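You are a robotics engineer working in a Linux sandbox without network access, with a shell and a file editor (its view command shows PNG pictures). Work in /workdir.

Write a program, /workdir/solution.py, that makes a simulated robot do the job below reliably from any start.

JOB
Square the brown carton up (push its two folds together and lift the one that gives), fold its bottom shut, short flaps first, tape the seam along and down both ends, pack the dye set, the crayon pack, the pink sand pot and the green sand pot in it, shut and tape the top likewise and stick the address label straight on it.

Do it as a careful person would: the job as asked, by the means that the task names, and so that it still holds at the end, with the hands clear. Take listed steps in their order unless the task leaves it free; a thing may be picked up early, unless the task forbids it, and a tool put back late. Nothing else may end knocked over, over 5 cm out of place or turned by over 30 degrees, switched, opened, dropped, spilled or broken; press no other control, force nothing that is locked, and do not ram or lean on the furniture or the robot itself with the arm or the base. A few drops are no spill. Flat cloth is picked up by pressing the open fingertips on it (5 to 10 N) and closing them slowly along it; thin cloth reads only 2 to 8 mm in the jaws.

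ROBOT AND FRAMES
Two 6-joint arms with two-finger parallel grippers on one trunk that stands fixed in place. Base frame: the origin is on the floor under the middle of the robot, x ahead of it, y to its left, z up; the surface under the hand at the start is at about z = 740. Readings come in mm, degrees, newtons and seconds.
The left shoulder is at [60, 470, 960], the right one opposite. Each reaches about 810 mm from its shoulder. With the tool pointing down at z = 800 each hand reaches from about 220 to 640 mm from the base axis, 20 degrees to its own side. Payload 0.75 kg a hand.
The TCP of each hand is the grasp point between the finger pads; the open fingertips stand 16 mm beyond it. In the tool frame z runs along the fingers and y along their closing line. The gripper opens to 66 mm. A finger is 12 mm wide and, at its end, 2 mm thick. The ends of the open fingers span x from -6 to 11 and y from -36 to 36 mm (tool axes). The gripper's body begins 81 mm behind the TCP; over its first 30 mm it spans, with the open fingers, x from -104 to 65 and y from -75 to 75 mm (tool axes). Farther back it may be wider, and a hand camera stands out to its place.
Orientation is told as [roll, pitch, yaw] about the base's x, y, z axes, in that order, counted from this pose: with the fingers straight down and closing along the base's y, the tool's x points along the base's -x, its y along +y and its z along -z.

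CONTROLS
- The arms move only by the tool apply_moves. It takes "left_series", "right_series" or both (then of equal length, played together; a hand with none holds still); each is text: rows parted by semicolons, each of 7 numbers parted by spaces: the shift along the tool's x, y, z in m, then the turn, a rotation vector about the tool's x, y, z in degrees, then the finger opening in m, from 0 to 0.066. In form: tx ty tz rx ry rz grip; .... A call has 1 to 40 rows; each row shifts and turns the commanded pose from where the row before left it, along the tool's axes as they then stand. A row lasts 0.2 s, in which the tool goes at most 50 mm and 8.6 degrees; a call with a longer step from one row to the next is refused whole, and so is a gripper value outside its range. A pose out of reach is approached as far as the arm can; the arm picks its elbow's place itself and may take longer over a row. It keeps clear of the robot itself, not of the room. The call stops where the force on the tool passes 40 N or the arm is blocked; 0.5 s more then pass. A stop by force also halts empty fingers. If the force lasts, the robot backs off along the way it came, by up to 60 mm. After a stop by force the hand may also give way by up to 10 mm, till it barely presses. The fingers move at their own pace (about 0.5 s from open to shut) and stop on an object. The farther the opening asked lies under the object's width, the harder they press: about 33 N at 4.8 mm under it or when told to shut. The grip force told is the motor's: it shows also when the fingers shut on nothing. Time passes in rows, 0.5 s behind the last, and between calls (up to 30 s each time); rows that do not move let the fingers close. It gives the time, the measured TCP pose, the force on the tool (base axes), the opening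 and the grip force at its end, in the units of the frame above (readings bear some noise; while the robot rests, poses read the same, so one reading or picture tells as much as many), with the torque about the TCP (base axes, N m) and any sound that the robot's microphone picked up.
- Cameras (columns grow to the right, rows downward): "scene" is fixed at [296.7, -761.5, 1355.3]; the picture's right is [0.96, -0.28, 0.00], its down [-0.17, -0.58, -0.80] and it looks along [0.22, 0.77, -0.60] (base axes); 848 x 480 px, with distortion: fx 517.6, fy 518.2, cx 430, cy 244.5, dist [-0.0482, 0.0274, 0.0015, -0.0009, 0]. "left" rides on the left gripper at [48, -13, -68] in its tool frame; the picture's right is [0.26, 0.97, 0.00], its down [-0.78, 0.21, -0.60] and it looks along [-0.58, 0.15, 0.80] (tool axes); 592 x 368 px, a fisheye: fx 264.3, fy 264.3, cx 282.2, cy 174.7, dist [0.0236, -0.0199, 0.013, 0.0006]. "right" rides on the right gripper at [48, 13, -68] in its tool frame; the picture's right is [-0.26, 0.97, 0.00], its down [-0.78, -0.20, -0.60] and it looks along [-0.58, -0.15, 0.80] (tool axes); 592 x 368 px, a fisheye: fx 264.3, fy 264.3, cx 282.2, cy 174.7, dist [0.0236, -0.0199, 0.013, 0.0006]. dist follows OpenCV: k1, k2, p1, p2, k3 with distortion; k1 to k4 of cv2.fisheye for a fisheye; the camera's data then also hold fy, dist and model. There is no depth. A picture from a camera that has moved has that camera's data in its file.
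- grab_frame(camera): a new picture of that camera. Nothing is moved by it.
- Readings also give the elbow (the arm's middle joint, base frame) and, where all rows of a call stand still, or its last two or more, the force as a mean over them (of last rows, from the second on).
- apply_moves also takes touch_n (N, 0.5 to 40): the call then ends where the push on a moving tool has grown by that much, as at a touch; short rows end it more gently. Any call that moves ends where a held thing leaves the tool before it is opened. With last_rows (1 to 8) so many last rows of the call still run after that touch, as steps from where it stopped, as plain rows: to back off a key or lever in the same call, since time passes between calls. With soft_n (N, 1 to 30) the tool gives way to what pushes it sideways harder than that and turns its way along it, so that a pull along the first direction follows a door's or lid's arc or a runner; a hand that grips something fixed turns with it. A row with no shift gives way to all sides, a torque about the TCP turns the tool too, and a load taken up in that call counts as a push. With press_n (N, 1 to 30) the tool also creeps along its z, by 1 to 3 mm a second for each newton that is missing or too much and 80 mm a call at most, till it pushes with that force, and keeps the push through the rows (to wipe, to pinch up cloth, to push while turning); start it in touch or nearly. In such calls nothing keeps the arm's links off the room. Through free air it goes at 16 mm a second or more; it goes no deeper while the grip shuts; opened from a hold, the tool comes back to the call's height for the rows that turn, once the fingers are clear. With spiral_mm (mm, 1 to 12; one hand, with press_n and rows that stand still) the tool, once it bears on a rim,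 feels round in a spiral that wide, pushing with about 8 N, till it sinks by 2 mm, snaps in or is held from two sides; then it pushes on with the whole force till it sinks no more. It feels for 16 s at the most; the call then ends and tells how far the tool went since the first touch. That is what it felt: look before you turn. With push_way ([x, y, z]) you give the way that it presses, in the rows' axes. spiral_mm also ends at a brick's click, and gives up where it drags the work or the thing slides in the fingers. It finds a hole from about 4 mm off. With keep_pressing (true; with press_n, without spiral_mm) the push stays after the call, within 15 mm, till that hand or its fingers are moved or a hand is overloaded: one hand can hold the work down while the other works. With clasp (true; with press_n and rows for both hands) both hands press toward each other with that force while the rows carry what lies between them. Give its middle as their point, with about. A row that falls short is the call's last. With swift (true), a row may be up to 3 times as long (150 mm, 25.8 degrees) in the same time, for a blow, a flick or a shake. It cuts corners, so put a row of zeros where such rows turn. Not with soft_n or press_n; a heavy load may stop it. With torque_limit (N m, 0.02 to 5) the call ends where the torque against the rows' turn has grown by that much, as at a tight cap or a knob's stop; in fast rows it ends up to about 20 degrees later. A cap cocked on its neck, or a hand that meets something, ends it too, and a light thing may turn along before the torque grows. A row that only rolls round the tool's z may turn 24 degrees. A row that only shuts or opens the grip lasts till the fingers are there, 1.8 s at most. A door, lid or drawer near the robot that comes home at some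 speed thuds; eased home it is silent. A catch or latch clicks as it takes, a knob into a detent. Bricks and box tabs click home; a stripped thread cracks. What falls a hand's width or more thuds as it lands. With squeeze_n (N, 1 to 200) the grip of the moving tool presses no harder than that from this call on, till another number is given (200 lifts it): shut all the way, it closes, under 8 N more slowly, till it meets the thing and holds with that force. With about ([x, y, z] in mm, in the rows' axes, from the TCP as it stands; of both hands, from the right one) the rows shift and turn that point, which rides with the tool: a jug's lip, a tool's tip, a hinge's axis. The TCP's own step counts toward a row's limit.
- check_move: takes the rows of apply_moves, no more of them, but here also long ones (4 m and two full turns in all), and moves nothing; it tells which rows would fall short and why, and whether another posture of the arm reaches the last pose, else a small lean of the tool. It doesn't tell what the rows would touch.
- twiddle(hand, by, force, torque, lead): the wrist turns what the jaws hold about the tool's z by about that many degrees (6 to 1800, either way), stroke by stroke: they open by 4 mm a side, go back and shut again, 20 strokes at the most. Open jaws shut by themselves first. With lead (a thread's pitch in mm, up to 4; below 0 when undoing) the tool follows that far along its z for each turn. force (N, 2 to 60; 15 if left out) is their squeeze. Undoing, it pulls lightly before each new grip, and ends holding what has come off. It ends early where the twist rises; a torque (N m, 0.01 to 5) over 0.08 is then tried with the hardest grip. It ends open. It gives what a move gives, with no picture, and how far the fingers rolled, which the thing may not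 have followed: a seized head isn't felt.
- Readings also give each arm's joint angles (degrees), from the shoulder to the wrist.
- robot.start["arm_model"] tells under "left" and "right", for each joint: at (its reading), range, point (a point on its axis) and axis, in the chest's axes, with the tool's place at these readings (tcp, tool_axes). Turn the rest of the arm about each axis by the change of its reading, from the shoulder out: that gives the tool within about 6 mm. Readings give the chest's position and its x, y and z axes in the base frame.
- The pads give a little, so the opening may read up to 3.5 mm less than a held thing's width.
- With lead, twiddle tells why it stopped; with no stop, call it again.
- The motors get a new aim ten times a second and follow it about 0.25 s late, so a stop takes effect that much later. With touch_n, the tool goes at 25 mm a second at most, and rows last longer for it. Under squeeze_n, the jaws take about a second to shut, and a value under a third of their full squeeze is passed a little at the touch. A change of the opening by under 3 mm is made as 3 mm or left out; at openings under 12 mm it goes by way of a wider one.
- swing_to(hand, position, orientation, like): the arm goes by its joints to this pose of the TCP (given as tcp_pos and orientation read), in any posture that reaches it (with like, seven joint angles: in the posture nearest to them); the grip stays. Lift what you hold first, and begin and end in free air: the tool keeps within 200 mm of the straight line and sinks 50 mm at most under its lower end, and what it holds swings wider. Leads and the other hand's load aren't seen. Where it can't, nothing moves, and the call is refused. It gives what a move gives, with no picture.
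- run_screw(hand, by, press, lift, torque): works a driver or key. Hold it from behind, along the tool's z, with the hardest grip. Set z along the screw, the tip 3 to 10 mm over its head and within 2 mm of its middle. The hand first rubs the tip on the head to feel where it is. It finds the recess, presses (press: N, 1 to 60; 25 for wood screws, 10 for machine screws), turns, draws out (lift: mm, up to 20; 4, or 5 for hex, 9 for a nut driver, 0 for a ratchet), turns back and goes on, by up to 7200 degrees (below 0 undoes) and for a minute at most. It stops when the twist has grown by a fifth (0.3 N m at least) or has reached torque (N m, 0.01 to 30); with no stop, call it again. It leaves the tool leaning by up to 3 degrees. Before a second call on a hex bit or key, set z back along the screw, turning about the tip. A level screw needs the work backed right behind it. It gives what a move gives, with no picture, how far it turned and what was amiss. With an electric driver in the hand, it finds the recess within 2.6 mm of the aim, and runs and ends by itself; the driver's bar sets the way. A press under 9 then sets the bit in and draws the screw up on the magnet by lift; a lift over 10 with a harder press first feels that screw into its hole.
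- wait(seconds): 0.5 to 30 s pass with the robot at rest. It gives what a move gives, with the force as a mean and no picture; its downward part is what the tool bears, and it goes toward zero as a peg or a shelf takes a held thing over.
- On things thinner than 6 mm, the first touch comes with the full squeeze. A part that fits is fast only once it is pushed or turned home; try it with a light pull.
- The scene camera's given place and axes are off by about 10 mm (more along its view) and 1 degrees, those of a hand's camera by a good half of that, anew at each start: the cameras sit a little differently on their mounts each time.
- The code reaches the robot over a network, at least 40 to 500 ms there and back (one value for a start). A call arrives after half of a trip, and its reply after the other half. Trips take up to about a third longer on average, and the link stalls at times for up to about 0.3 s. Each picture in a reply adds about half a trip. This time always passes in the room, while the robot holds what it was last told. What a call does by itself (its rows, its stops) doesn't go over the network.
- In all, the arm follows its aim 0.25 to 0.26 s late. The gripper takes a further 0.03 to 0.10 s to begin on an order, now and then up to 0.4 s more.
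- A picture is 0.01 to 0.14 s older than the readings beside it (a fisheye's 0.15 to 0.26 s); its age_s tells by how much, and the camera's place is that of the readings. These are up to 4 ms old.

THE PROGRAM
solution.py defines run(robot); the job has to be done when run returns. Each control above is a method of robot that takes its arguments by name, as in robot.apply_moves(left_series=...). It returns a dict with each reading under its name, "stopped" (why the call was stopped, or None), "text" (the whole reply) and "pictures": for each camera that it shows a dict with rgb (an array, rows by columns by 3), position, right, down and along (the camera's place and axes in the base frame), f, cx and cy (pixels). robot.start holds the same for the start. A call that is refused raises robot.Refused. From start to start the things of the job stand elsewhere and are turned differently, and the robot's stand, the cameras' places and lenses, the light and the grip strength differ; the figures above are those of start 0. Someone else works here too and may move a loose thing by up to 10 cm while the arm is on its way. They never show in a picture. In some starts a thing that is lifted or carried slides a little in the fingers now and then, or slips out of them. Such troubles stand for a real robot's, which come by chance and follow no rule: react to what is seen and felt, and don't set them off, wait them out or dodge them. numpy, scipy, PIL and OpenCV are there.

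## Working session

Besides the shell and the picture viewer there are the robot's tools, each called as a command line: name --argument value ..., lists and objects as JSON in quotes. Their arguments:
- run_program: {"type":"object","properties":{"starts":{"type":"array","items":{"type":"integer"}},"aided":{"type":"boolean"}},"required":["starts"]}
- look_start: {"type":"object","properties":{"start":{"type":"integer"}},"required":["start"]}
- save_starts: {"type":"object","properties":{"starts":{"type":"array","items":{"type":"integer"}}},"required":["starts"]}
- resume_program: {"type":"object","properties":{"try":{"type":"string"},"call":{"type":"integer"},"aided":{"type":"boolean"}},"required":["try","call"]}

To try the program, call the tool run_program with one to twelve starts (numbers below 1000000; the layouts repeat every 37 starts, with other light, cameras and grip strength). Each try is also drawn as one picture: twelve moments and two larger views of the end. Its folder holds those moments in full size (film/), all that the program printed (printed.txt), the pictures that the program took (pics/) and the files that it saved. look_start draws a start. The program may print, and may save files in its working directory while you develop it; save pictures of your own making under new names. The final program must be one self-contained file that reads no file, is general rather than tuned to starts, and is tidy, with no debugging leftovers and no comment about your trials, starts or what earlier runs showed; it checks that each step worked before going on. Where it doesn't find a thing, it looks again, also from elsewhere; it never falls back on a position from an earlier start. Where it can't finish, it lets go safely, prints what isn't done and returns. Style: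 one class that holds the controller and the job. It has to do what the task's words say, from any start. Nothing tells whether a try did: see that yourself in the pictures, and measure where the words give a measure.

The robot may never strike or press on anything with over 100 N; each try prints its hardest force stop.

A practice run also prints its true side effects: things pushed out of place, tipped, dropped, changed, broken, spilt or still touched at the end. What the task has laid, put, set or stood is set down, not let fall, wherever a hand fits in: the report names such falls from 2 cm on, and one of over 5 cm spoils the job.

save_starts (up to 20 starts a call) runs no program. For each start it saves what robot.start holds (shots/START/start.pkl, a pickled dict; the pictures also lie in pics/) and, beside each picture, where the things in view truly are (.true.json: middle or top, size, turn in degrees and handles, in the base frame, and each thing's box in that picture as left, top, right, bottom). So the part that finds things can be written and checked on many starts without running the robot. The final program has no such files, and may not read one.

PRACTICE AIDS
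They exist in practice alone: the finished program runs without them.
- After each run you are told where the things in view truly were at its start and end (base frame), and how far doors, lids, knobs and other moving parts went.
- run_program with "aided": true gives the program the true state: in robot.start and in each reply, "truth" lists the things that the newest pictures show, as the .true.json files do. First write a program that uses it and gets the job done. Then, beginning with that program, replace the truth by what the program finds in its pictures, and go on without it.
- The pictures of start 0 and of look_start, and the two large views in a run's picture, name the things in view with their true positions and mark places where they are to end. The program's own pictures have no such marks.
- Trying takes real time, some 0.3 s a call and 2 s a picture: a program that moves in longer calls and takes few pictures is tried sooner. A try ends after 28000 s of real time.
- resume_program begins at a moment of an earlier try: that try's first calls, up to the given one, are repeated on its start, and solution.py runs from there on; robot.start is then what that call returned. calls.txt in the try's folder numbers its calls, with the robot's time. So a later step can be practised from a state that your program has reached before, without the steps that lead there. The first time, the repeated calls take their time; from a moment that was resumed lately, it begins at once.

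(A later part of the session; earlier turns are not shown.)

run_program --starts '[14,16,18,19,21,23,24,25,27,28,13,2]' --aided true

```text
start 14: the program ran to its end; ended at 1232 s after 583 calls; force stops 1, the hardest at 40 N; side effects: none; picture: runs/087_start14/film.png
truly, at the start (base frame, mm): brown carton middle [471.0, -189.0, 742.0], turned -79.0 degrees; dye set middle [358.0, 236.0, 756.0], turned -60.0 degrees; brown carton inside top [429.0, -197.0, 818.0], turned -79.0 degrees; crayon pack middle [518.0, 30.0, 751.0], turned 146.0 degrees; sand pot middle [392.0, 17.0, 759.0], turned 129.0 degrees; sand pot middle [472.0, 137.0, 759.0], turned -106.0 degrees; address label middle [633.0, 94.0, 815.0], turned -105.0 degrees; brown carton back bottom flap middle [414.0, -352.0, 751.0], turned to 0.0 degrees (shut 90.0, open 0.0); brown carton back wall middle [499.0, -336.0, 751.0], turned to 178.0 degrees (shut 90.0, open 0.0); brown carton front bottom flap middle [386.0, -205.0, 742.0], turned to 0.0 degrees (shut 90.0, open 0.0); brown carton left bottom flap middle [383.0, -170.0, 748.0], turned to 0.0 degrees (shut 90.0, open 0.0); brown carton left wall middle [464.0, -154.0, 748.0], turned to 2.0 degrees (shut 90.0, open 0.0); brown carton right bottom flap middle [425.0, -386.0, 744.0], turned to -0.0 degrees (shut 90.0, open 0.0); brown carton right wall middle [506.0, -371.0, 744.0], turned to 2.0 degrees (shut 90.0, open 0.0); brown carton back top flap middle [584.0, -320.0, 751.0], turned to 0.0 degrees (shut 90.0, open 0.0); brown carton front top flap middle [556.0, -173.0, 742.0], turned to 0.0 degrees (shut 90.0, open 0.0)
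truly, at the end (base frame, mm): brown carton middle [449.0, 16.0, 790.0], turned -75.0 degrees; address label middle [344.0, -14.0, 840.0], turned -166.0 degrees; brown carton right top flap middle [392.0, -79.0, 832.0], turned to 93.5 degrees (shut 90.0, open 0.0); brown carton right wall middle [403.0, -115.0, 790.0], turned to 87.5 degrees (shut 90.0, open 0.0); brown carton left top flap middle [358.0, 65.0, 834.0], turned to 90.3 degrees (shut 90.0, open 0.0); brown carton left wall middle [347.0, 101.0, 790.0], turned to 87.5 degrees (shut 90.0, open 0.0); brown carton back top flap middle [339.0, -20.0, 838.0], turned to 90.4 degrees (shut 90.0, open 0.0); brown carton right bottom flap middle [392.0, -79.0, 745.0], turned to 89.7 degrees (shut 90.0, open 0.0); brown carton front top flap middle [412.0, 6.0, 838.0], turned to 90.3 degrees (shut 90.0, open 0.0); red tape gun middle [493.0, -597.0, 769.0], turned 10.0 degrees; brown carton back wall middle [302.0, -29.0, 790.0], turned to 92.5 degrees (shut 90.0, open 0.0); label feeder middle [658.0, 87.0, 777.0], turned -105.0 degrees
truly, parts that move: brown carton back bottom flap turns from 90 (shut) to 0 (open) degrees: 0 at the start, -9.5 to 90.4 on the way, 90 at the end; brown carton back wall turns from 90 (shut) to 0 (open) degrees: 178 at the start, 76.3 to 178 on the way, 92.5 at the end; brown carton front bottom flap turns from 90 (shut) to 0 (open) degrees: 0 at the start, -1.5 to 90.4 on the way, 90 at the end; brown carton left bottom flap turns from 90 (shut) to 0 (open) degrees: 0 at the start, 0 to 153.1 on the way, 89.7 at the end; brown carton left wall turns from 90 (shut) to 0 (open) degrees: 2 at the start, 2 to 103.7 on the way, 87.5 at the end; brown carton right bottom flap turns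 from 90 (shut) to 0 (open) degrees: -0 at the start, -0 to 154.4 on the way, 89.7 at the end; brown carton right wall turns from 90 (shut) to 0 (open) degrees: 2 at the start, 2 to 103.7 on the way, 87.5 at the end; brown carton back top flap turns from 90 (shut) to 0 (open) degrees: 0 at the start, -1.6 to 90.4 on the way, 90.4 at the end

start 16: the program ran to its end; ended at 1396 s after 582 calls; force stops 0; side effects: none; picture: runs/087_start16/film.png
truly, at the start (base frame, mm): brown carton middle [390.0, -116.0, 742.0], turned -94.0 degrees; dye set middle [352.0, 132.0, 756.0], turned -60.0 degrees; brown carton inside top [348.0, -113.0, 818.0], turned -94.0 degrees; crayon pack middle [440.0, 62.0, 751.0], turned 90.0 degrees; sand pot middle [288.0, 337.0, 759.0], turned 20.0 degrees; sand pot middle [488.0, 221.0, 759.0], turned -30.0 degrees; address label middle [568.0, 104.0, 815.0], turned -105.0 degrees; brown carton left bottom flap middle [311.0, -75.0, 748.0], turned to 0.0 degrees (shut 90.0, open 0.0); brown carton front bottom flap middle [304.0, -110.0, 742.0], turned to 0.0 degrees (shut 90.0, open 0.0); brown carton left wall middle [393.0, -81.0, 748.0], turned to 2.0 degrees (shut 90.0, open 0.0); brown carton back bottom flap middle [293.0, -259.0, 751.0], turned to 0.0 degrees (shut 90.0, open 0.0); label feeder middle [593.0, 98.0, 777.0], turned -105.0 degrees; brown carton left top flap middle [475.0, -88.0, 748.0], turned to 0.0 degrees (shut 90.0, open 0.0); brown carton back wall middle [379.0, -266.0, 751.0], turned to 178.0 degrees (shut 90.0, open 0.0); brown carton front top flap middle [476.0, -123.0, 742.0], turned to 0.0 degrees (shut 90.0, open 0.0); brown carton right wall middle [376.0, -301.0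, 744.0], turned to 2.0 degrees (shut 90.0, open 0.0)
truly, at the end (base frame, mm): brown carton middle [441.0, -4.0, 790.0], turned -79.0 degrees; address label middle [330.0, -24.0, 840.0], turned -166.0 degrees; red tape gun middle [437.0, -490.0, 769.0], turned 12.0 degrees; brown carton right top flap middle [380.0, -95.0, 832.0], turned to 93.1 degrees (shut 90.0, open 0.0); brown carton right wall middle [389.0, -132.0, 790.0], turned to 87.4 degrees (shut 90.0, open 0.0); brown carton left wall middle [344.0, 87.0, 790.0], turned to 87.4 degrees (shut 90.0, open 0.0); brown carton left top flap middle [353.0, 50.0, 831.0], turned to 94.8 degrees (shut 90.0, open 0.0); brown carton back top flap middle [330.0, -34.0, 838.0], turned to 90.4 degrees (shut 90.0, open 0.0); brown carton right bottom flap middle [380.0, -95.0, 745.0], turned to 89.7 degrees (shut 90.0, open 0.0); brown carton front top flap middle [404.0, -12.0, 838.0], turned to 90.4 degrees (shut 90.0, open 0.0); brown carton back wall middle [292.0, -41.0, 790.0], turned to 92.6 degrees (shut 90.0, open 0.0); label feeder middle [593.0, 98.0, 777.0], turned -106.0 degrees; leaflet middle [790.0, -261.0, 873.0], turned -92.0 degrees
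truly, parts that move: brown carton left bottom flap turns from 90 (shut) to 0 (open) degrees: 0 at the start, 0 to 157.2 on the way, 89.7 at the end; brown carton front bottom flap turns from 90 (shut) to 0 (open) degrees: 0 at the start, -1.5 to 90.5 on the way, 90 at the end; brown carton left wall turns from 90 (shut) to 0 (open) degrees: 2 at the start, 2 to 99.1 on the way, 87.4 at the end; brown carton back bottom flap turns from 90 (shut) to 0 (open) degrees: 0 at the start, -8.8 to 90.4 on the way, 90 at the end; brown carton left top flap turns from 90 (shut) to 0 (open) degrees: 0 at the start, -1.7 to 156.9 on the way, 94.8 at the end; brown carton back wall turns from 90 (shut) to 0 (open) degrees: 178 at the start, 80.9 to 178 on the way, 92.6 at the end; brown carton front top flap turns from 90 (shut) to 0 (open) degrees: 0 at the start, 0 to 90.4 on the way, 90.4 at the end; brown carton right wall turns from 90 (shut) to 0 (open) degrees: 2 at the start, 2 to 99.1 on the way, 87.4 at the end

start 18: the program ran to its end; ended at 1295 s after 628 calls; force stops 0; side effects: none; picture: runs/087_start18/film.png
truly, at the start (base frame, mm): brown carton middle [378.0, -259.0, 742.0], turned -97.0 degrees; dye set middle [447.0, 175.0, 756.0], turned 88.0 degrees; brown carton inside top [336.0, -254.0, 818.0], turned -97.0 degrees; crayon pack middle [345.0, 68.0, 751.0], turned -93.0 degrees; sand pot middle [337.0, 220.0, 759.0], turned -46.0 degrees; sand pot middle [471.0, -51.0, 759.0], turned 84.0 degrees; address label middle [544.0, 111.0, 815.0], turned -77.0 degrees; brown carton left wall middle [382.0, -224.0, 748.0], turned to 2.0 degrees (shut 90.0, open 0.0); brown carton left bottom flap middle [300.0, -214.0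, 748.0], turned to 0.0 degrees (shut 90.0, open 0.0); brown carton front bottom flap middle [292.0, -248.0, 742.0], turned to 0.0 degrees (shut 90.0, open 0.0); brown carton left top flap middle [464.0, -235.0, 748.0], turned to 0.0 degrees (shut 90.0, open 0.0); brown carton front top flap middle [463.0, -270.0, 742.0], turned to 0.0 degrees (shut 90.0, open 0.0); brown carton back wall middle [359.0, -408.0, 751.0], turned to 178.0 degrees (shut 90.0, open 0.0); label feeder middle [569.0, 117.0, 777.0], turned -77.0 degrees; brown carton back bottom flap middle [273.0, -397.0, 751.0], turned to 0.0 degrees (shut 90.0, open 0.0); brown carton back top flap middle [445.0, -419.0, 751.0], turned to 0.0 degrees (shut 90.0, open 0.0)
truly, at the end (base frame, mm): brown carton middle [452.0, -29.0, 790.0], turned -77.0 degrees; address label middle [345.0, -53.0, 840.0], turned -168.0 degrees; brown carton right top flap middle [392.0, -121.0, 832.0], turned to 92.6 degrees (shut 90.0, open 0.0); brown carton right wall middle [402.0, -158.0, 790.0], turned to 87.4 degrees (shut 90.0, open 0.0); brown carton back top flap middle [341.0, -60.0, 838.0], turned to 90.4 degrees (shut 90.0, open 0.0); brown carton right bottom flap middle [392.0, -121.0, 745.0], turned to 89.7 degrees (shut 90.0, open 0.0); brown carton front top flap middle [415.0, -37.0, 838.0], turned to 90.3 degrees (shut 90.0, open 0.0); red tape gun middle [396.0, -595.0, 769.0], turned 9.0 degrees; brown carton left wall middle [353.0, 60.0, 790.0], turned to 87.4 degrees (shut 90.0, open 0.0); brown carton back wall middle [303.0, -69.0, 790.0], turned to 92.6 degrees (shut 90.0, open 0.0); brown carton left top flap middle [363.0, 23.0, 834.0], turned to 90.6 degrees (shut 90.0, open 0.0); label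 feeder middle [569.0, 118.0, 777.0], turned -77.0 degrees; leaflet middle [779.0, -280.0, 873.0], turned -82.0 degrees
truly, parts that move: brown carton left wall turns from 90 (shut) to 0 (open) degrees: 2 at the start, 2 to 103.2 on the way, 87.4 at the end; brown carton left bottom flap turns from 90 (shut) to 0 (open) degrees: 0 at the start, 0 to 157.3 on the way, 89.7 at the end; brown carton front bottom flap turns from 90 (shut) to 0 (open) degrees: 0 at the start, -1.5 to 90.5 on the way, 90 at the end; brown carton left top flap turns from 90 (shut) to 0 (open) degrees: 0 at the start, -1.8 to 149.7 on the way, 90.6 at the end; brown carton front top flap turns from 90 (shut) to 0 (open) degrees: 0 at the start, -0.2 to 90.3 on the way, 90.3 at the end; brown carton back wall turns from 90 (shut) to 0 (open) degrees: 178 at the start, 76.8 to 178 on the way, 92.6 at the end; brown carton back bottom flap turns from 90 (shut) to 0 (open) degrees: 0 at the start, -10.7 to 90.4 on the way, 90 at the end; brown carton back top flap turns from 90 (shut) to 0 (open) degrees: 0 at the start, -0.9 to 90.4 on the way, 90.4 at the end

start 19: the program ran to its end; ended at 1451 s after 589 calls; force stops 0; side effects: none; picture: runs/087_start19/film.png
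truly, at the start (base frame, mm): dye set middle [305.0, -39.0, 756.0], turned -3.0 degrees; brown carton inside top [428.0, -196.0, 818.0], turned -107.0 degrees; crayon pack middle [480.0, 2.0, 751.0], turned 117.0 degrees; sand pot middle [614.0, -64.0, 759.0], turned -97.0 degrees; sand pot middle [466.0, 193.0, 759.0], turned -150.0 degrees; address label middle [597.0, 113.0, 815.0], turned -103.0 degrees; brown carton left bottom flap middle [400.0, -151.0, 748.0], turned to 0.0 degrees (shut 90.0, open 0.0); brown carton front bottom flap middle [386.0, -183.0, 742.0], turned to 0.0 degrees (shut 90.0, open 0.0); brown carton back bottom flap middle [342.0, -326.0, 751.0], turned to 0.0 degrees (shut 90.0, open 0.0); brown carton left wall middle [479.0, -175.0, 748.0], turned to 2.0 degrees (shut 90.0, open 0.0); brown carton right bottom flap middle [336.0, -361.0, 744.0], turned to -0.0 degrees (shut 90.0, open 0.0); brown carton back wall middle [425.0, -352.0, 751.0], turned to 178.0 degrees (shut 90.0, open 0.0); brown carton left top flap middle [558.0, -199.0, 748.0], turned to 0.0 degrees (shut 90.0, open 0.0); brown carton right wall middle [414.0, -386.0, 744.0], turned to 2.0 degrees (shut 90.0, open 0.0); brown carton front top flap middle [551.0, -234.0, 742.0], turned to 0.0 degrees (shut 90.0, open 0.0); brown carton back top flap middle [507.0, -377.0, 751.0], turned to 0.0 degrees (shut 90.0, open 0.0)
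truly, at the end (base frame, mm): brown carton middle [455.0, 4.0, 790.0], turned -84.0 degrees; address label middle [347.0, -15.0, 840.0], turned -175.0 degrees; brown carton right top flap middle [385.0, -81.0, 832.0], turned to 93.9 degrees (shut 90.0, open 0.0); brown carton right wall middle [391.0, -119.0, 790.0], turned to 87.5 degrees (shut 90.0, open 0.0); brown carton left wall middle [366.0, 104.0, 790.0], turned to 87.5 degrees (shut 90.0, open 0.0); brown carton left top flap middle [372.0, 66.0, 834.0], turned to 90.4 degrees (shut 90.0, open 0.0); brown carton back top flap middle [341.0, -15.0, 838.0], turned to 90.4 degrees (shut 90.0, open 0.0); red tape gun middle [439.0, -593.0, 769.0], turned 10.0 degrees; brown carton front top flap middle [417.0, 0.0, 838.0], turned to 90.3 degrees (shut 90.0, open 0.0); brown carton back wall middle [303.0, -19.0, 790.0], turned to 92.5 degrees (shut 90.0, open 0.0); label feeder middle [623.0, 106.0, 777.0], turned -102.0 degrees; leaflet middle [771.0, -338.0, 873.0], turned -93.0 degrees
truly, parts that move: brown carton left bottom flap turns from 90 (shut) to 0 (open) degrees: 0 at the start, 0 to 154.6 on the way, 89.7 at the end; brown carton front bottom flap turns from 90 (shut) to 0 (open) degrees: 0 at the start, -1 to 90.4 on the way, 90 at the end; brown carton back bottom flap turns from 90 (shut) to 0 (open) degrees: 0 at the start, -11.1 to 90.4 on the way, 90 at the end; brown carton left wall turns from 90 (shut) to 0 (open) degrees: 2 at the start, 2 to 104.2 on the way, 87.5 at the end; brown carton right bottom flap turns from 90 (shut) to 0 (open) degrees: -0 at the start, -0 to 155 on the way, 90.6 at the end; brown carton back wall turns from 90 (shut) to 0 (open) degrees: 178 at the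 start, 75.8 to 178 on the way, 92.5 at the end; brown carton left top flap turns from 90 (shut) to 0 (open) degrees: 0 at the start, -1.4 to 147.4 on the way, 90.4 at the end; brown carton right wall turns from 90 (shut) to 0 (open) degrees: 2 at the start, 2 to 104.2 on the way, 87.5 at the end

start 21: the program ran to its end; ended at 1260 s after 603 calls; force stops 0; side effects: none; picture: runs/087_start21/film.png
truly, at the start (base frame, mm): brown carton middle [518.0, -209.0, 742.0], turned -85.0 degrees; dye set middle [365.0, -55.0, 756.0], turned -81.0 degrees; brown carton inside top [476.0, -213.0, 818.0], turned -85.0 degrees; crayon pack middle [513.0, 53.0, 751.0], turned -37.0 degrees; sand pot middle [325.0, 76.0, 759.0], turned 178.0 degrees; sand pot middle [406.0, 101.0, 759.0], turned 51.0 degrees; address label middle [634.0, 127.0, 815.0], turned -88.0 degrees; brown carton left bottom flap middle [432.0, -181.0, 748.0], turned to 0.0 degrees (shut 90.0, open 0.0); brown carton front bottom flap middle [432.0, -217.0, 742.0], turned to 0.0 degrees (shut 90.0, open 0.0); folded batik t-shirt middle [442.0, 855.0, 771.0], turned -89.0 degrees; brown carton back bottom flap middle [445.0, -366.0, 751.0], turned to 0.0 degrees (shut 90.0, open 0.0); brown carton left wall middle [514.0, -174.0, 748.0], turned to 2.0 degrees (shut 90.0, open 0.0); folded batik t-shirt middle [445.0, 860.0, 750.0], turned -91.0 degrees; brown carton back wall middle [531.0, -359.0, 751.0], turned to 178.0 degrees (shut 90.0, open 0.0); brown carton left top flap middle [597.0, -167.0, 748.0], turned to 0.0 degrees (shut 90.0, open 0.0); brown carton front top flap middle [604.0, -202.0, 742.0], turned to 0.0 degrees (shut 90.0, open 0.0)
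truly, at the end (base frame, mm): brown carton middle [451.0, 16.0, 790.0], turned -79.0 degrees; address label middle [341.0, -8.0, 840.0], turned -170.0 degrees; brown carton right top flap middle [388.0, -75.0, 831.0], turned to 94.2 degrees (shut 90.0, open 0.0); brown carton right wall middle [397.0, -112.0, 790.0], turned to 87.4 degrees (shut 90.0, open 0.0); brown carton left top flap middle [364.0, 71.0, 834.0], turned to 90.0 degrees (shut 90.0, open 0.0); brown carton left wall middle [355.0, 108.0, 790.0], turned to 87.4 degrees (shut 90.0, open 0.0); brown carton back top flap middle [339.0, -12.0, 838.0], turned to 90.3 degrees (shut 90.0, open 0.0); brown carton right bottom flap middle [388.0, -74.0, 745.0], turned to 89.7 degrees (shut 90.0, open 0.0); brown carton front top flap middle [413.0, 9.0, 838.0], turned to 90.3 degrees (shut 90.0, open 0.0); red tape gun middle [493.0, -594.0, 769.0], turned 12.0 degrees; brown carton back wall middle [301.0, -19.0, 790.0], turned to 92.6 degrees (shut 90.0, open 0.0); label feeder middle [660.0, 128.0, 777.0], turned -88.0 degrees
truly, parts that move: brown carton left bottom flap turns from 90 (shut) to 0 (open) degrees: 0 at the start, 0 to 149.4 on the way, 89.7 at the end; brown carton front bottom flap turns from 90 (shut) to 0 (open) degrees: 0 at the start, -1.1 to 90.4 on the way, 90 at the end; brown carton back bottom flap turns from 90 (shut) to 0 (open) degrees: 0 at the start, -7.6 to 90.4 on the way, 90 at the end; brown carton left wall turns from 90 (shut) to 0 (open) degrees: 2 at the start, 2 to 103.7 on the way, 87.4 at the end; brown carton back wall turns from 90 (shut) to 0 (open) degrees: 178 at the start, 76.3 to 178 on the way, 92.6 at the end; brown carton left top flap turns from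 90 (shut) to 0 (open) degrees: 0 at the start, -1.2 to 147.5 on the way, 90 at the end; brown carton front top flap turns from 90 (shut) to 0 (open) degrees: 0 at the start, -0.4 to 90.4 on the way, 90.3 at the end; brown carton back top flap turns from 90 (shut) to 0 (open) degrees: 0 at the start, -1.1 to 90.4 on the way, 90.3 at the end

start 23: the program ran to its end; ended at 1371 s after 649 calls; force stops 0; side effects: none; picture: runs/087_start23/film.png
truly, at the start (base frame, mm): brown carton middle [410.0, -125.0, 742.0], turned -90.0 degrees; dye set middle [263.0, 164.0, 756.0], turned -83.0 degrees; brown carton inside top [368.0, -125.0, 818.0], turned -90.0 degrees; crayon pack middle [460.0, 22.0, 751.0], turned 1.0 degrees; sand pot middle [429.0, 146.0, 759.0], turned 115.0 degrees; sand pot middle [383.0, 276.0, 759.0], turned 55.0 degrees; address label middle [555.0, 140.0, 815.0], turned -90.0 degrees; brown carton left bottom flap middle [328.0, -90.0, 748.0], turned to 0.0 degrees (shut 90.0, open 0.0); brown carton front bottom flap middle [324.0, -125.0, 742.0], turned to 0.0 degrees (shut 90.0, open 0.0); label feeder middle [581.0, 140.0, 777.0], turned -90.0 degrees; brown carton left wall middle [410.0, -90.0, 748.0], turned to 2.0 degrees (shut 90.0, open 0.0); brown carton back bottom flap middle [324.0, -275.0, 751.0], turned to 0.0 degrees (shut 90.0, open 0.0); brown carton back wall middle [410.0, -275.0, 751.0], turned to 178.0 degrees (shut 90.0, open 0.0); brown carton right bottom flap middle [328.0, -310.0, 744.0], turned to -0.0 degrees (shut 90.0, open 0.0); brown carton left top flap middle [492.0, -90.0, 748.0], turned to 0.0 degrees (shut 90.0, open 0.0); brown carton front top flap middle [496.0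, -125.0, 742.0], turned to 0.0 degrees (shut 90.0, open 0.0)
truly, at the end (base frame, mm): brown carton middle [448.0, -1.0, 790.0], turned -82.0 degrees; address label middle [343.0, -8.0, 840.0], turned -173.0 degrees; brown carton right top flap middle [381.0, -88.0, 832.0], turned to 93.8 degrees (shut 90.0, open 0.0); brown carton right wall middle [388.0, -125.0, 790.0], turned to 87.5 degrees (shut 90.0, open 0.0); brown carton left wall middle [358.0, 96.0, 790.0], turned to 87.5 degrees (shut 90.0, open 0.0); red tape gun middle [445.0, -545.0, 769.0], turned 11.0 degrees; brown carton left top flap middle [364.0, 59.0, 831.0], turned to 94.0 degrees (shut 90.0, open 0.0); label feeder middle [581.0, 140.0, 777.0], turned -90.0 degrees; brown carton back top flap middle [335.0, -23.0, 838.0], turned to 90.4 degrees (shut 90.0, open 0.0); brown carton front top flap middle [411.0, -6.0, 838.0], turned to 90.4 degrees (shut 90.0, open 0.0); brown carton back wall middle [297.0, -28.0, 790.0], turned to 92.5 degrees (shut 90.0, open 0.0)
truly, parts that move: brown carton left bottom flap turns from 90 (shut) to 0 (open) degrees: 0 at the start, 0 to 152.7 on the way, 89.7 at the end; brown carton front bottom flap turns from 90 (shut) to 0 (open) degrees: 0 at the start, -1.5 to 90.4 on the way, 90 at the end; brown carton left wall turns from 90 (shut) to 0 (open) degrees: 2 at the start, 2 to 102.4 on the way, 87.5 at the end; brown carton back bottom flap turns from 90 (shut) to 0 (open) degrees: 0 at the start, -12.2 to 90.5 on the way, 90 at the end; brown carton back wall turns from 90 (shut) to 0 (open) degrees: 178 at the start, 77.6 to 178 on the way, 92.5 at the end; brown carton right bottom flap turns from 90 (shut) to 0 (open) degrees: -0 at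 the start, -0 to 155.1 on the way, 89.7 at the end; brown carton left top flap turns from 90 (shut) to 0 (open) degrees: 0 at the start, -1.3 to 156.1 on the way, 94 at the end; brown carton front top flap turns from 90 (shut) to 0 (open) degrees: 0 at the start, 0 to 90.4 on the way, 90.4 at the end

start 24: the program ran to its end; ended at 1222 s after 570 calls; force stops 0; side effects: none; picture: runs/087_start24/film.png
truly, at the start (base frame, mm): brown carton middle [367.0, -237.0, 742.0], turned -97.0 degrees; dye set middle [299.0, -10.0, 756.0], turned 91.0 degrees; brown carton inside top [325.0, -232.0, 818.0], turned -97.0 degrees; crayon pack middle [414.0, -35.0, 751.0], turned 3.0 degrees; sand pot middle [377.0, 95.0, 759.0], turned 100.0 degrees; sand pot middle [446.0, 233.0, 759.0], turned -96.0 degrees; address label middle [522.0, 92.0, 815.0], turned -77.0 degrees; brown carton left top flap middle [453.0, -212.0, 748.0], turned to 0.0 degrees (shut 90.0, open 0.0); brown carton front top flap middle [453.0, -248.0, 742.0], turned to 0.0 degrees (shut 90.0, open 0.0); brown carton left wall middle [371.0, -202.0, 748.0], turned to 2.0 degrees (shut 90.0, open 0.0); brown carton back top flap middle [434.0, -396.0, 751.0], turned to 0.0 degrees (shut 90.0, open 0.0); brown carton back wall middle [348.0, -386.0, 751.0], turned to 178.0 degrees (shut 90.0, open 0.0); brown carton left bottom flap middle [290.0, -192.0, 748.0], turned to 0.0 degrees (shut 90.0, open 0.0); brown carton front bottom flap middle [281.0, -226.0, 742.0], turned to 0.0 degrees (shut 90.0, open 0.0); brown carton back bottom flap middle [263.0, -375.0, 751.0], turned to 0.0 degrees (shut 90.0, open 0.0); leaflet middle [712.0, -372.0, 873.0], turned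 -95.0 degrees
truly, at the end (base frame, mm): brown carton middle [427.0, -34.0, 790.0], turned -81.0 degrees; address label middle [318.0, -51.0, 840.0], turned -172.0 degrees; brown carton right top flap middle [361.0, -122.0, 832.0], turned to 93.0 degrees (shut 90.0, open 0.0); brown carton right wall middle [368.0, -160.0, 790.0], turned to 87.4 degrees (shut 90.0, open 0.0); brown carton back top flap middle [313.0, -58.0, 838.0], turned to 90.4 degrees (shut 90.0, open 0.0); brown carton front top flap middle [389.0, -40.0, 838.0], turned to 90.3 degrees (shut 90.0, open 0.0); red tape gun middle [391.0, -593.0, 769.0], turned 8.0 degrees; brown carton left wall middle [334.0, 62.0, 790.0], turned to 87.4 degrees (shut 90.0, open 0.0); brown carton left top flap middle [342.0, 24.0, 834.0], turned to 90.6 degrees (shut 90.0, open 0.0); leaflet middle [712.0, -372.0, 873.0], turned -95.0 degrees; label feeder middle [547.0, 97.0, 777.0], turned -77.0 degrees; brown carton back wall middle [276.0, -64.0, 790.0], turned to 92.6 degrees (shut 90.0, open 0.0)
truly, parts that move: brown carton left top flap turns from 90 (shut) to 0 (open) degrees: 0 at the start, -1.7 to 147.5 on the way, 90.6 at the end; brown carton front top flap turns from 90 (shut) to 0 (open) degrees: 0 at the start, 0 to 90.3 on the way, 90.3 at the end; brown carton left wall turns from 90 (shut) to 0 (open) degrees: 2 at the start, 2 to 104 on the way, 87.4 at the end; brown carton back top flap turns from 90 (shut) to 0 (open) degrees: 0 at the start, -1.5 to 90.4 on the way, 90.4 at the end; brown carton back wall turns from 90 (shut) to 0 (open) degrees: 178 at the start, 76 to 178 on the way, 92.6 at the end; brown carton left bottom flap turns from 90 (shut) to 0 (open) degrees: 0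 at the start, 0 to 154.6 on the way, 89.7 at the end; brown carton front bottom flap turns from 90 (shut) to 0 (open) degrees: 0 at the start, -1.5 to 90.4 on the way, 90 at the end; brown carton back bottom flap turns from 90 (shut) to 0 (open) degrees: 0 at the start, -8.6 to 90.4 on the way, 90 at the end

start 25: the program ran to its end; ended at 1387 s after 649 calls; force stops 0; side effects: none; picture: runs/087_start25/film.png
truly, at the start (base frame, mm): brown carton middle [417.0, -223.0, 742.0], turned -56.0 degrees; dye set middle [313.0, -38.0, 756.0], turned 165.0 degrees; brown carton inside top [383.0, -247.0, 818.0], turned -56.0 degrees; crayon pack middle [297.0, 256.0, 751.0], turned 85.0 degrees; sand pot middle [430.0, 26.0, 759.0], turned 8.0 degrees; sand pot middle [351.0, 145.0, 759.0], turned 88.0 degrees; address label middle [541.0, 58.0, 815.0], turned -101.0 degrees; brown carton left wall middle [398.0, -194.0, 748.0], turned to 2.0 degrees (shut 90.0, open 0.0); brown carton left bottom flap middle [329.0, -240.0, 748.0], turned to 0.0 degrees (shut 90.0, open 0.0); brown carton front bottom flap middle [346.0, -271.0, 742.0], turned to 0.0 degrees (shut 90.0, open 0.0); label feeder middle [567.0, 53.0, 777.0], turned -101.0 degrees; brown carton left top flap middle [466.0, -148.0, 748.0], turned to 0.0 degrees (shut 90.0, open 0.0); brown carton back wall middle [502.0, -347.0, 751.0], turned to 178.0 degrees (shut 90.0, open 0.0); brown carton front top flap middle [489.0, -174.0, 742.0], turned to 0.0 degrees (shut 90.0, open 0.0); brown carton back bottom flap middle [430.0, -395.0, 751.0], turned to 0.0 degrees (shut 90.0, open 0.0); brown carton back top flap middle [573.0, -298.0, 751.0], turned to 0.0 degrees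 (shut 90.0, open 0.0)
truly, at the end (base frame, mm): brown carton middle [417.0, -32.0, 790.0], turned -75.0 degrees; address label middle [311.0, -54.0, 840.0], turned -165.0 degrees; brown carton right top flap middle [361.0, -126.0, 832.0], turned to 93.4 degrees (shut 90.0, open 0.0); brown carton right wall middle [372.0, -163.0, 790.0], turned to 87.4 degrees (shut 90.0, open 0.0); brown carton back top flap middle [307.0, -67.0, 838.0], turned to 90.4 degrees (shut 90.0, open 0.0); brown carton right bottom flap middle [361.0, -126.0, 745.0], turned to 89.7 degrees (shut 90.0, open 0.0); brown carton front top flap middle [380.0, -41.0, 838.0], turned to 90.3 degrees (shut 90.0, open 0.0); brown carton left wall middle [315.0, 54.0, 790.0], turned to 87.4 degrees (shut 90.0, open 0.0); brown carton back wall middle [270.0, -77.0, 790.0], turned to 92.6 degrees (shut 90.0, open 0.0); brown carton left top flap middle [326.0, 17.0, 834.0], turned to 90.6 degrees (shut 90.0, open 0.0); red tape gun middle [395.0, -649.0, 769.0], turned 8.0 degrees; label feeder middle [567.0, 53.0, 777.0], turned -101.0 degrees
truly, parts that move: brown carton left wall turns from 90 (shut) to 0 (open) degrees: 2 at the start, 2 to 102.2 on the way, 87.4 at the end; brown carton left bottom flap turns from 90 (shut) to 0 (open) degrees: 0 at the start, 0 to 155.2 on the way, 89.7 at the end; brown carton front bottom flap turns from 90 (shut) to 0 (open) degrees: 0 at the start, -3.8 to 90.4 on the way, 90 at the end; brown carton left top flap turns from 90 (shut) to 0 (open) degrees: 0 at the start, -2 to 147.5 on the way, 90.6 at the end; brown carton back wall turns from 90 (shut) to 0 (open) degrees: 178 at the start, 77.8 to 178 on the way, 92.6 at the end; brown carton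 front top flap turns from 90 (shut) to 0 (open) degrees: 0 at the start, 0 to 90.4 on the way, 90.3 at the end; brown carton back bottom flap turns from 90 (shut) to 0 (open) degrees: 0 at the start, -11.9 to 90.4 on the way, 90 at the end; brown carton back top flap turns from 90 (shut) to 0 (open) degrees: 0 at the start, -1 to 90.4 on the way, 90.4 at the end

start 27: the program ran to its end; ended at 1151 s after 543 calls; force stops 0; side effects: none; picture: runs/087_start27/film.png
truly, at the start (base frame, mm): brown carton middle [436.0, -184.0, 742.0], turned -88.0 degrees; dye set middle [353.0, 74.0, 756.0], turned 29.0 degrees; brown carton inside top [394.0, -185.0, 818.0], turned -88.0 degrees; crayon pack middle [363.0, 199.0, 751.0], turned -49.0 degrees; sand pot middle [424.0, 305.0, 759.0], turned -76.0 degrees; sand pot middle [501.0, 123.0, 759.0], turned 64.0 degrees; address label middle [609.0, 137.0, 815.0], turned -113.0 degrees; brown carton left bottom flap middle [352.0, -151.0, 748.0], turned to 0.0 degrees (shut 90.0, open 0.0); brown carton front bottom flap middle [350.0, -186.0, 742.0], turned to 0.0 degrees (shut 90.0, open 0.0); brown carton left wall middle [435.0, -149.0, 748.0], turned to 2.0 degrees (shut 90.0, open 0.0); brown carton back bottom flap middle [354.0, -336.0, 751.0], turned to 0.0 degrees (shut 90.0, open 0.0); brown carton left top flap middle [517.0, -146.0, 748.0], turned to 0.0 degrees (shut 90.0, open 0.0); brown carton back wall middle [440.0, -334.0, 751.0], turned to 178.0 degrees (shut 90.0, open 0.0); brown carton front top flap middle [522.0, -181.0, 742.0], turned to 0.0 degrees (shut 90.0, open 0.0); brown carton right bottom flap middle [359.0, -371.0, 744.0], turned to -0.0 degrees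 (shut 90.0, open 0.0); brown carton right wall middle [441.0, -369.0, 744.0], turned to 2.0 degrees (shut 90.0, open 0.0)
truly, at the end (base frame, mm): brown carton middle [454.0, 9.0, 790.0], turned -79.0 degrees; address label middle [351.0, -25.0, 840.0], turned -170.0 degrees; brown carton right wall middle [401.0, -119.0, 790.0], turned to 87.4 degrees (shut 90.0, open 0.0); brown carton right top flap middle [392.0, -82.0, 832.0], turned to 93.9 degrees (shut 90.0, open 0.0); brown carton left top flap middle [366.0, 63.0, 834.0], turned to 90.9 degrees (shut 90.0, open 0.0); brown carton left wall middle [357.0, 100.0, 790.0], turned to 87.4 degrees (shut 90.0, open 0.0); red tape gun middle [443.0, -545.0, 769.0], turned 9.0 degrees; brown carton back top flap middle [342.0, -20.0, 838.0], turned to 90.4 degrees (shut 90.0, open 0.0); brown carton front top flap middle [416.0, 2.0, 838.0], turned to 90.3 degrees (shut 90.0, open 0.0); brown carton right bottom flap middle [392.0, -82.0, 746.0], turned to 90.0 degrees (shut 90.0, open 0.0); label feeder middle [633.0, 127.0, 777.0], turned -113.0 degrees; brown carton back wall middle [305.0, -28.0, 790.0], turned to 92.6 degrees (shut 90.0, open 0.0)
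truly, parts that move: brown carton left bottom flap turns from 90 (shut) to 0 (open) degrees: 0 at the start, 0 to 153.6 on the way, 89.7 at the end; brown carton front bottom flap turns from 90 (shut) to 0 (open) degrees: 0 at the start, -1.5 to 90.4 on the way, 90 at the end; brown carton left wall turns from 90 (shut) to 0 (open) degrees: 2 at the start, 2 to 103.7 on the way, 87.4 at the end; brown carton back bottom flap turns from 90 (shut) to 0 (open) degrees: 0 at the start, -11 to 90.5 on the way, 90 at the end; brown carton left top flap turns from 90 (shut) to 0 (open) degrees: 0 at the start, -2.8 to 147.4 on the way, 90.9 at the end; brown carton back wall turns from 90 (shut) to 0 (open) degrees: 178 at the start, 76.3 to 178 on the way, 92.6 at the end; brown carton front top flap turns from 90 (shut) to 0 (open) degrees: 0 at the start, 0 to 90.4 on the way, 90.3 at the end; brown carton right bottom flap turns from 90 (shut) to 0 (open) degrees: -0 at the start, -0 to 155.1 on the way, 90 at the end

start 28: the program ran to its end; ended at 1317 s after 628 calls; force stops 0; side effects: none; picture: runs/087_start28/film.png
truly, at the start (base frame, mm): brown carton middle [383.0, -138.0, 742.0], turned -85.0 degrees; dye set middle [329.0, 36.0, 756.0], turned -13.0 degrees; brown carton inside top [341.0, -141.0, 818.0], turned -85.0 degrees; crayon pack middle [456.0, 165.0, 751.0], turned -113.0 degrees; sand pot middle [303.0, 244.0, 759.0], turned 17.0 degrees; sand pot middle [496.0, 42.0, 759.0], turned -30.0 degrees; address label middle [596.0, 58.0, 815.0], turned -98.0 degrees; brown carton left bottom flap middle [298.0, -109.0, 748.0], turned to 0.0 degrees (shut 90.0, open 0.0); brown carton front bottom flap middle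 [297.0, -145.0, 742.0], turned to 0.0 degrees (shut 90.0, open 0.0); brown carton left wall middle [381.0, -103.0, 748.0], turned to 2.0 degrees (shut 90.0, open 0.0); brown carton back bottom flap middle [309.0, -294.0, 751.0], turned to 0.0 degrees (shut 90.0, open 0.0); brown carton left top flap middle [463.0, -96.0, 748.0], turned to 0.0 degrees (shut 90.0, open 0.0); brown carton back wall middle [396.0, -287.0, 751.0], turned to 178.0 degrees (shut 90.0, open 0.0); brown carton front top flap middle [469.0, -131.0, 742.0], turned to 0.0 degrees (shut 90.0, open 0.0); brown carton right bottom flap middle [316.0, -329.0, 744.0], turned to -0.0 degrees (shut 90.0, open 0.0); brown carton right wall middle [398.0, -322.0, 744.0], turned to 2.0 degrees (shut 90.0, open 0.0)
truly, at the end (base frame, mm): brown carton middle [465.0, 4.0, 790.0], turned -82.0 degrees; address label middle [355.0, -11.0, 840.0], turned -171.0 degrees; brown carton right wall middle [405.0, -121.0, 790.0], turned to 87.5 degrees (shut 90.0, open 0.0); brown carton right top flap middle [398.0, -83.0, 832.0], turned to 93.8 degrees (shut 90.0, open 0.0); brown carton left wall middle [374.0, 101.0, 790.0], turned to 87.5 degrees (shut 90.0, open 0.0); red tape gun middle [442.0, -541.0, 769.0], turned 11.0 degrees; brown carton left top flap middle [381.0, 63.0, 834.0], turned to 90.2 degrees (shut 90.0, open 0.0); brown carton back top flap middle [352.0, -18.0, 838.0], turned to 90.3 degrees (shut 90.0, open 0.0); brown carton right bottom flap middle [398.0, -83.0, 745.0], turned to 89.7 degrees (shut 90.0, open 0.0); brown carton front top flap middle [427.0, -2.0, 838.0], turned to 90.3 degrees (shut 90.0, open 0.0); brown carton back wall middle [314.0, -24.0, 790.0], turned to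 92.5 degrees (shut 90.0, open 0.0); label feeder middle [621.0, 54.0, 777.0], turned -98.0 degrees; leaflet middle [803.0, -305.0, 873.0], turned -91.0 degrees
truly, parts that move: brown carton left bottom flap turns from 90 (shut) to 0 (open) degrees: 0 at the start, 0 to 155.1 on the way, 89.7 at the end; brown carton front bottom flap turns from 90 (shut) to 0 (open) degrees: 0 at the start, -2.4 to 90.5 on the way, 90 at the end; brown carton left wall turns from 90 (shut) to 0 (open) degrees: 2 at the start, 2 to 104.1 on the way, 87.5 at the end; brown carton back bottom flap turns from 90 (shut) to 0 (open) degrees: 0 at the start, -8.5 to 90.5 on the way, 90 at the end; brown carton left top flap turns from 90 (shut) to 0 (open) degrees: 0 at the start, -1.7 to 147.5 on the way, 90.2 at the end; brown carton back wall turns from 90 (shut) to 0 (open) degrees: 178 at the start, 75.9 to 178 on the way, 92.5 at the end; brown carton front top flap turns from 90 (shut) to 0 (open) degrees: 0 at the start, -0.3 to 90.4 on the way, 90.3 at the end; brown carton right bottom flap turns from 90 (shut) to 0 (open) degrees: -0 at the start, -0 to 154.8 on the way, 89.7 at the end

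start 13: the program ran to its end; ended at 670 s after 337 calls; force stops 3, the hardest at 44 N; side effects: party carton right is still touched; party carton left is still touched; party label is still touched; picture: runs/087_start13/film.png
truly, at the start (base frame, mm): brown carton middle [341.0, -85.0, 742.0], turned -91.0 degrees; dye set middle [307.0, 91.0, 756.0], turned 5.0 degrees; brown carton inside top [299.0, -84.0, 818.0], turned -91.0 degrees; crayon pack middle [332.0, 319.0, 751.0], turned 116.0 degrees; sand pot middle [348.0, 181.0, 759.0], turned -3.0 degrees; sand pot middle [525.0, 30.0, 759.0], turned -3.0 degrees; address label middle [439.0, 242.0, 815.0], turned -106.0 degrees; brown carton left wall middle [341.0, -50.0, 748.0], turned to 2.0 degrees (shut 90.0, open 0.0); label feeder middle [464.0, 235.0, 777.0], turned -106.0 degrees; brown carton left top flap middle [424.0, -51.0, 748.0], turned to 0.0 degrees (shut 90.0, open 0.0); brown carton left bottom flap middle [259.0, -48.0, 748.0], turned to 0.0 degrees (shut 90.0, open 0.0); brown carton front top flap middle [427.0, -86.0, 742.0], turned to 0.0 degrees (shut 90.0, open 0.0); brown carton front bottom flap middle [254.0, -83.0, 742.0], turned to 0.0 degrees (shut 90.0, open 0.0); brown carton back wall middle [338.0, -235.0, 751.0], turned to 178.0 degrees (shut 90.0, open 0.0); brown carton back top flap middle [424.0, -236.0, 751.0], turned to 0.0 degrees (shut 90.0, open 0.0); brown carton back bottom flap middle [251.0, -233.0, 751.0], turned to 0.0 degrees (shut 90.0, open 0.0)
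truly, at the end (base frame, mm): brown carton middle [279.0, -1.0, 798.0], turned 96.0 degrees; dye set middle [528.0, 387.0, 756.0], turned -10.0 degrees; crayon pack middle [332.0, 319.0, 751.0], turned 116.0 degrees; sand pot middle [407.0, 385.0, 759.0], turned -47.0 degrees; sand pot middle [628.0, 309.0, 759.0], turned 20.0 degrees; address label middle [440.0, 242.0, 815.0], turned -106.0 degrees; brown carton right wall middle [343.0, 120.0, 811.0], turned to 87.4 degrees (shut 90.0, open 0.0); brown carton left wall middle [366.0, -102.0, 793.0], turned to 87.4 degrees (shut 90.0, open 0.0); brown carton right top flap middle [340.0, 113.0, 893.0], turned to 1.1 degrees (shut 90.0, open 0.0); brown carton left top flap middle [363.0, -109.0, 875.0], turned to -0.7 degrees (shut 90.0, open 0.0); brown carton right bottom flap middle [350.0, 86.0, 766.0], turned to 93.4 degrees (shut 90.0, open 0.0); brown carton left bottom flap middle [362.0, -60.0, 752.0], turned to 90.5 degrees (shut 90.0, open 0.0); brown carton back bottom flap middle [395.0, 20.0, 756.0], turned to 90.3 degrees (shut 90.0, open 0.0); brown carton back wall middle [431.0, 20.0, 806.0], turned to 92.6 degrees (shut 90.0, open 0.0); brown carton front bottom flap middle [319.0, 6.0, 752.0], turned to 90.3 degrees (shut 90.0, open 0.0); brown carton back top flap middle [427.0, 13.0, 892.0], turned to 0.3 degrees (shut 90.0, open 0.0)
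truly, parts that move: brown carton left wall turns from 90 (shut) to 0 (open) degrees: 2 at the start, 2 to 103 on the way, 87.4 at the end; brown carton left top flap turns from 90 (shut) to 0 (open) degrees: 0 at the start, -5 to 0 on the way, -0.7 at the end; brown carton left bottom flap turns from 90 (shut) to 0 (open) degrees: 0 at the start, 0 to 147.1 on the way, 90.5 at the end; brown carton front top flap turns from 90 (shut) to 0 (open) degrees: 0 at the start, 0 to 11.1 on the way, 1.5 at the end; brown carton front bottom flap turns from 90 (shut) to 0 (open) degrees: 0 at the start, -2.3 to 90.4 on the way, 90.3 at the end; brown carton back wall turns from 90 (shut) to 0 (open) degrees: 178 at the start, 77 to 178 on the way, 92.6 at the end; brown carton back top flap turns from 90 (shut) to 0 (open) degrees: 0 at the start, -1.1 to 7 on the way, 0.3 at the end; brown carton back bottom flap turns from 90 (shut) to 0 (open) degrees: 0 at the start, -12.9 to 90.4 on the way, 90.3 at the end

start 2: the program ran to its end; ended at 1290 s after 642 calls; force stops 0; side effects: none; picture: runs/087_start2/film.png
truly, at the start (base frame, mm): dye set middle [570.0, -16.0, 756.0], turned 3.0 degrees; brown carton inside top [415.0, -183.0, 818.0], turned -110.0 degrees; crayon pack middle [441.0, 72.0, 751.0], turned 169.0 degrees; sand pot middle [358.0, 229.0, 759.0], turned -61.0 degrees; sand pot middle [319.0, 110.0, 759.0], turned -34.0 degrees; address label middle [555.0, 90.0, 815.0], turned -90.0 degrees; brown carton left bottom flap middle [389.0, -136.0, 748.0], turned to 0.0 degrees (shut 90.0, open 0.0); brown carton front bottom flap middle [374.0, -168.0, 742.0], turned to 0.0 degrees (shut 90.0, open 0.0); brown carton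 back bottom flap middle [324.0, -309.0, 751.0], turned to 0.0 degrees (shut 90.0, open 0.0); brown carton left wall middle [467.0, -164.0, 748.0], turned to 2.0 degrees (shut 90.0, open 0.0); brown carton right bottom flap middle [315.0, -344.0, 744.0], turned to -0.0 degrees (shut 90.0, open 0.0); brown carton back wall middle [405.0, -338.0, 751.0], turned to 178.0 degrees (shut 90.0, open 0.0); brown carton right wall middle [393.0, -371.0, 744.0], turned to 2.0 degrees (shut 90.0, open 0.0); brown carton left top flap middle [545.0, -191.0, 748.0], turned to 0.0 degrees (shut 90.0, open 0.0); brown carton front top flap middle [536.0, -226.0, 742.0], turned to 0.0 degrees (shut 90.0, open 0.0); brown carton back top flap middle [486.0, -367.0, 751.0], turned to 0.0 degrees (shut 90.0, open 0.0)
truly, at the end (base frame, mm): brown carton middle [426.0, -12.0, 790.0], turned -78.0 degrees; address label middle [319.0, -35.0, 840.0], turned -169.0 degrees; brown carton right top flap middle [366.0, -104.0, 832.0], turned to 93.5 degrees (shut 90.0, open 0.0); brown carton right wall middle [376.0, -141.0, 790.0], turned to 87.5 degrees (shut 90.0, open 0.0); brown carton left wall middle [328.0, 78.0, 790.0], turned to 87.5 degrees (shut 90.0, open 0.0); brown carton left top flap middle [338.0, 41.0, 834.0], turned to 90.3 degrees (shut 90.0, open 0.0); brown carton back top flap middle [315.0, -43.0, 838.0], turned to 90.4 degrees (shut 90.0, open 0.0); brown carton front top flap middle [389.0, -20.0, 838.0], turned to 90.3 degrees (shut 90.0, open 0.0); red tape gun middle [447.0, -598.0, 769.0], turned 8.0 degrees; brown carton back wall middle [278.0, -51.0, 790.0], turned to 92.5 degrees (shut 90.0, open 0.0); label feeder middle [581.0, 90.0, 777.0], turned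 -90.0 degrees
truly, parts that move: brown carton left bottom flap turns from 90 (shut) to 0 (open) degrees: 0 at the start, 0 to 153.8 on the way, 89.7 at the end; brown carton front bottom flap turns from 90 (shut) to 0 (open) degrees: 0 at the start, -1.5 to 90.4 on the way, 90 at the end; brown carton back bottom flap turns from 90 (shut) to 0 (open) degrees: 0 at the start, -14.9 to 90.4 on the way, 90 at the end; brown carton left wall turns from 90 (shut) to 0 (open) degrees: 2 at the start, 2 to 104.7 on the way, 87.5 at the end; brown carton right bottom flap turns from 90 (shut) to 0 (open) degrees: -0 at the start, -0 to 154.6 on the way, 89.7 at the end; brown carton back wall turns from 90 (shut) to 0 (open) degrees: 178 at the start, 75.3 to 178 on the way, 92.5 at the end; brown carton right wall turns from 90 (shut) to 0 (open) degrees: 2 at the start, 2 to 104.7 on the way, 87.5 at the end; brown carton left top flap turns from 90 (shut) to 0 (open) degrees: 0 at the start, -1.2 to 147.5 on the way, 90.3 at the end
```

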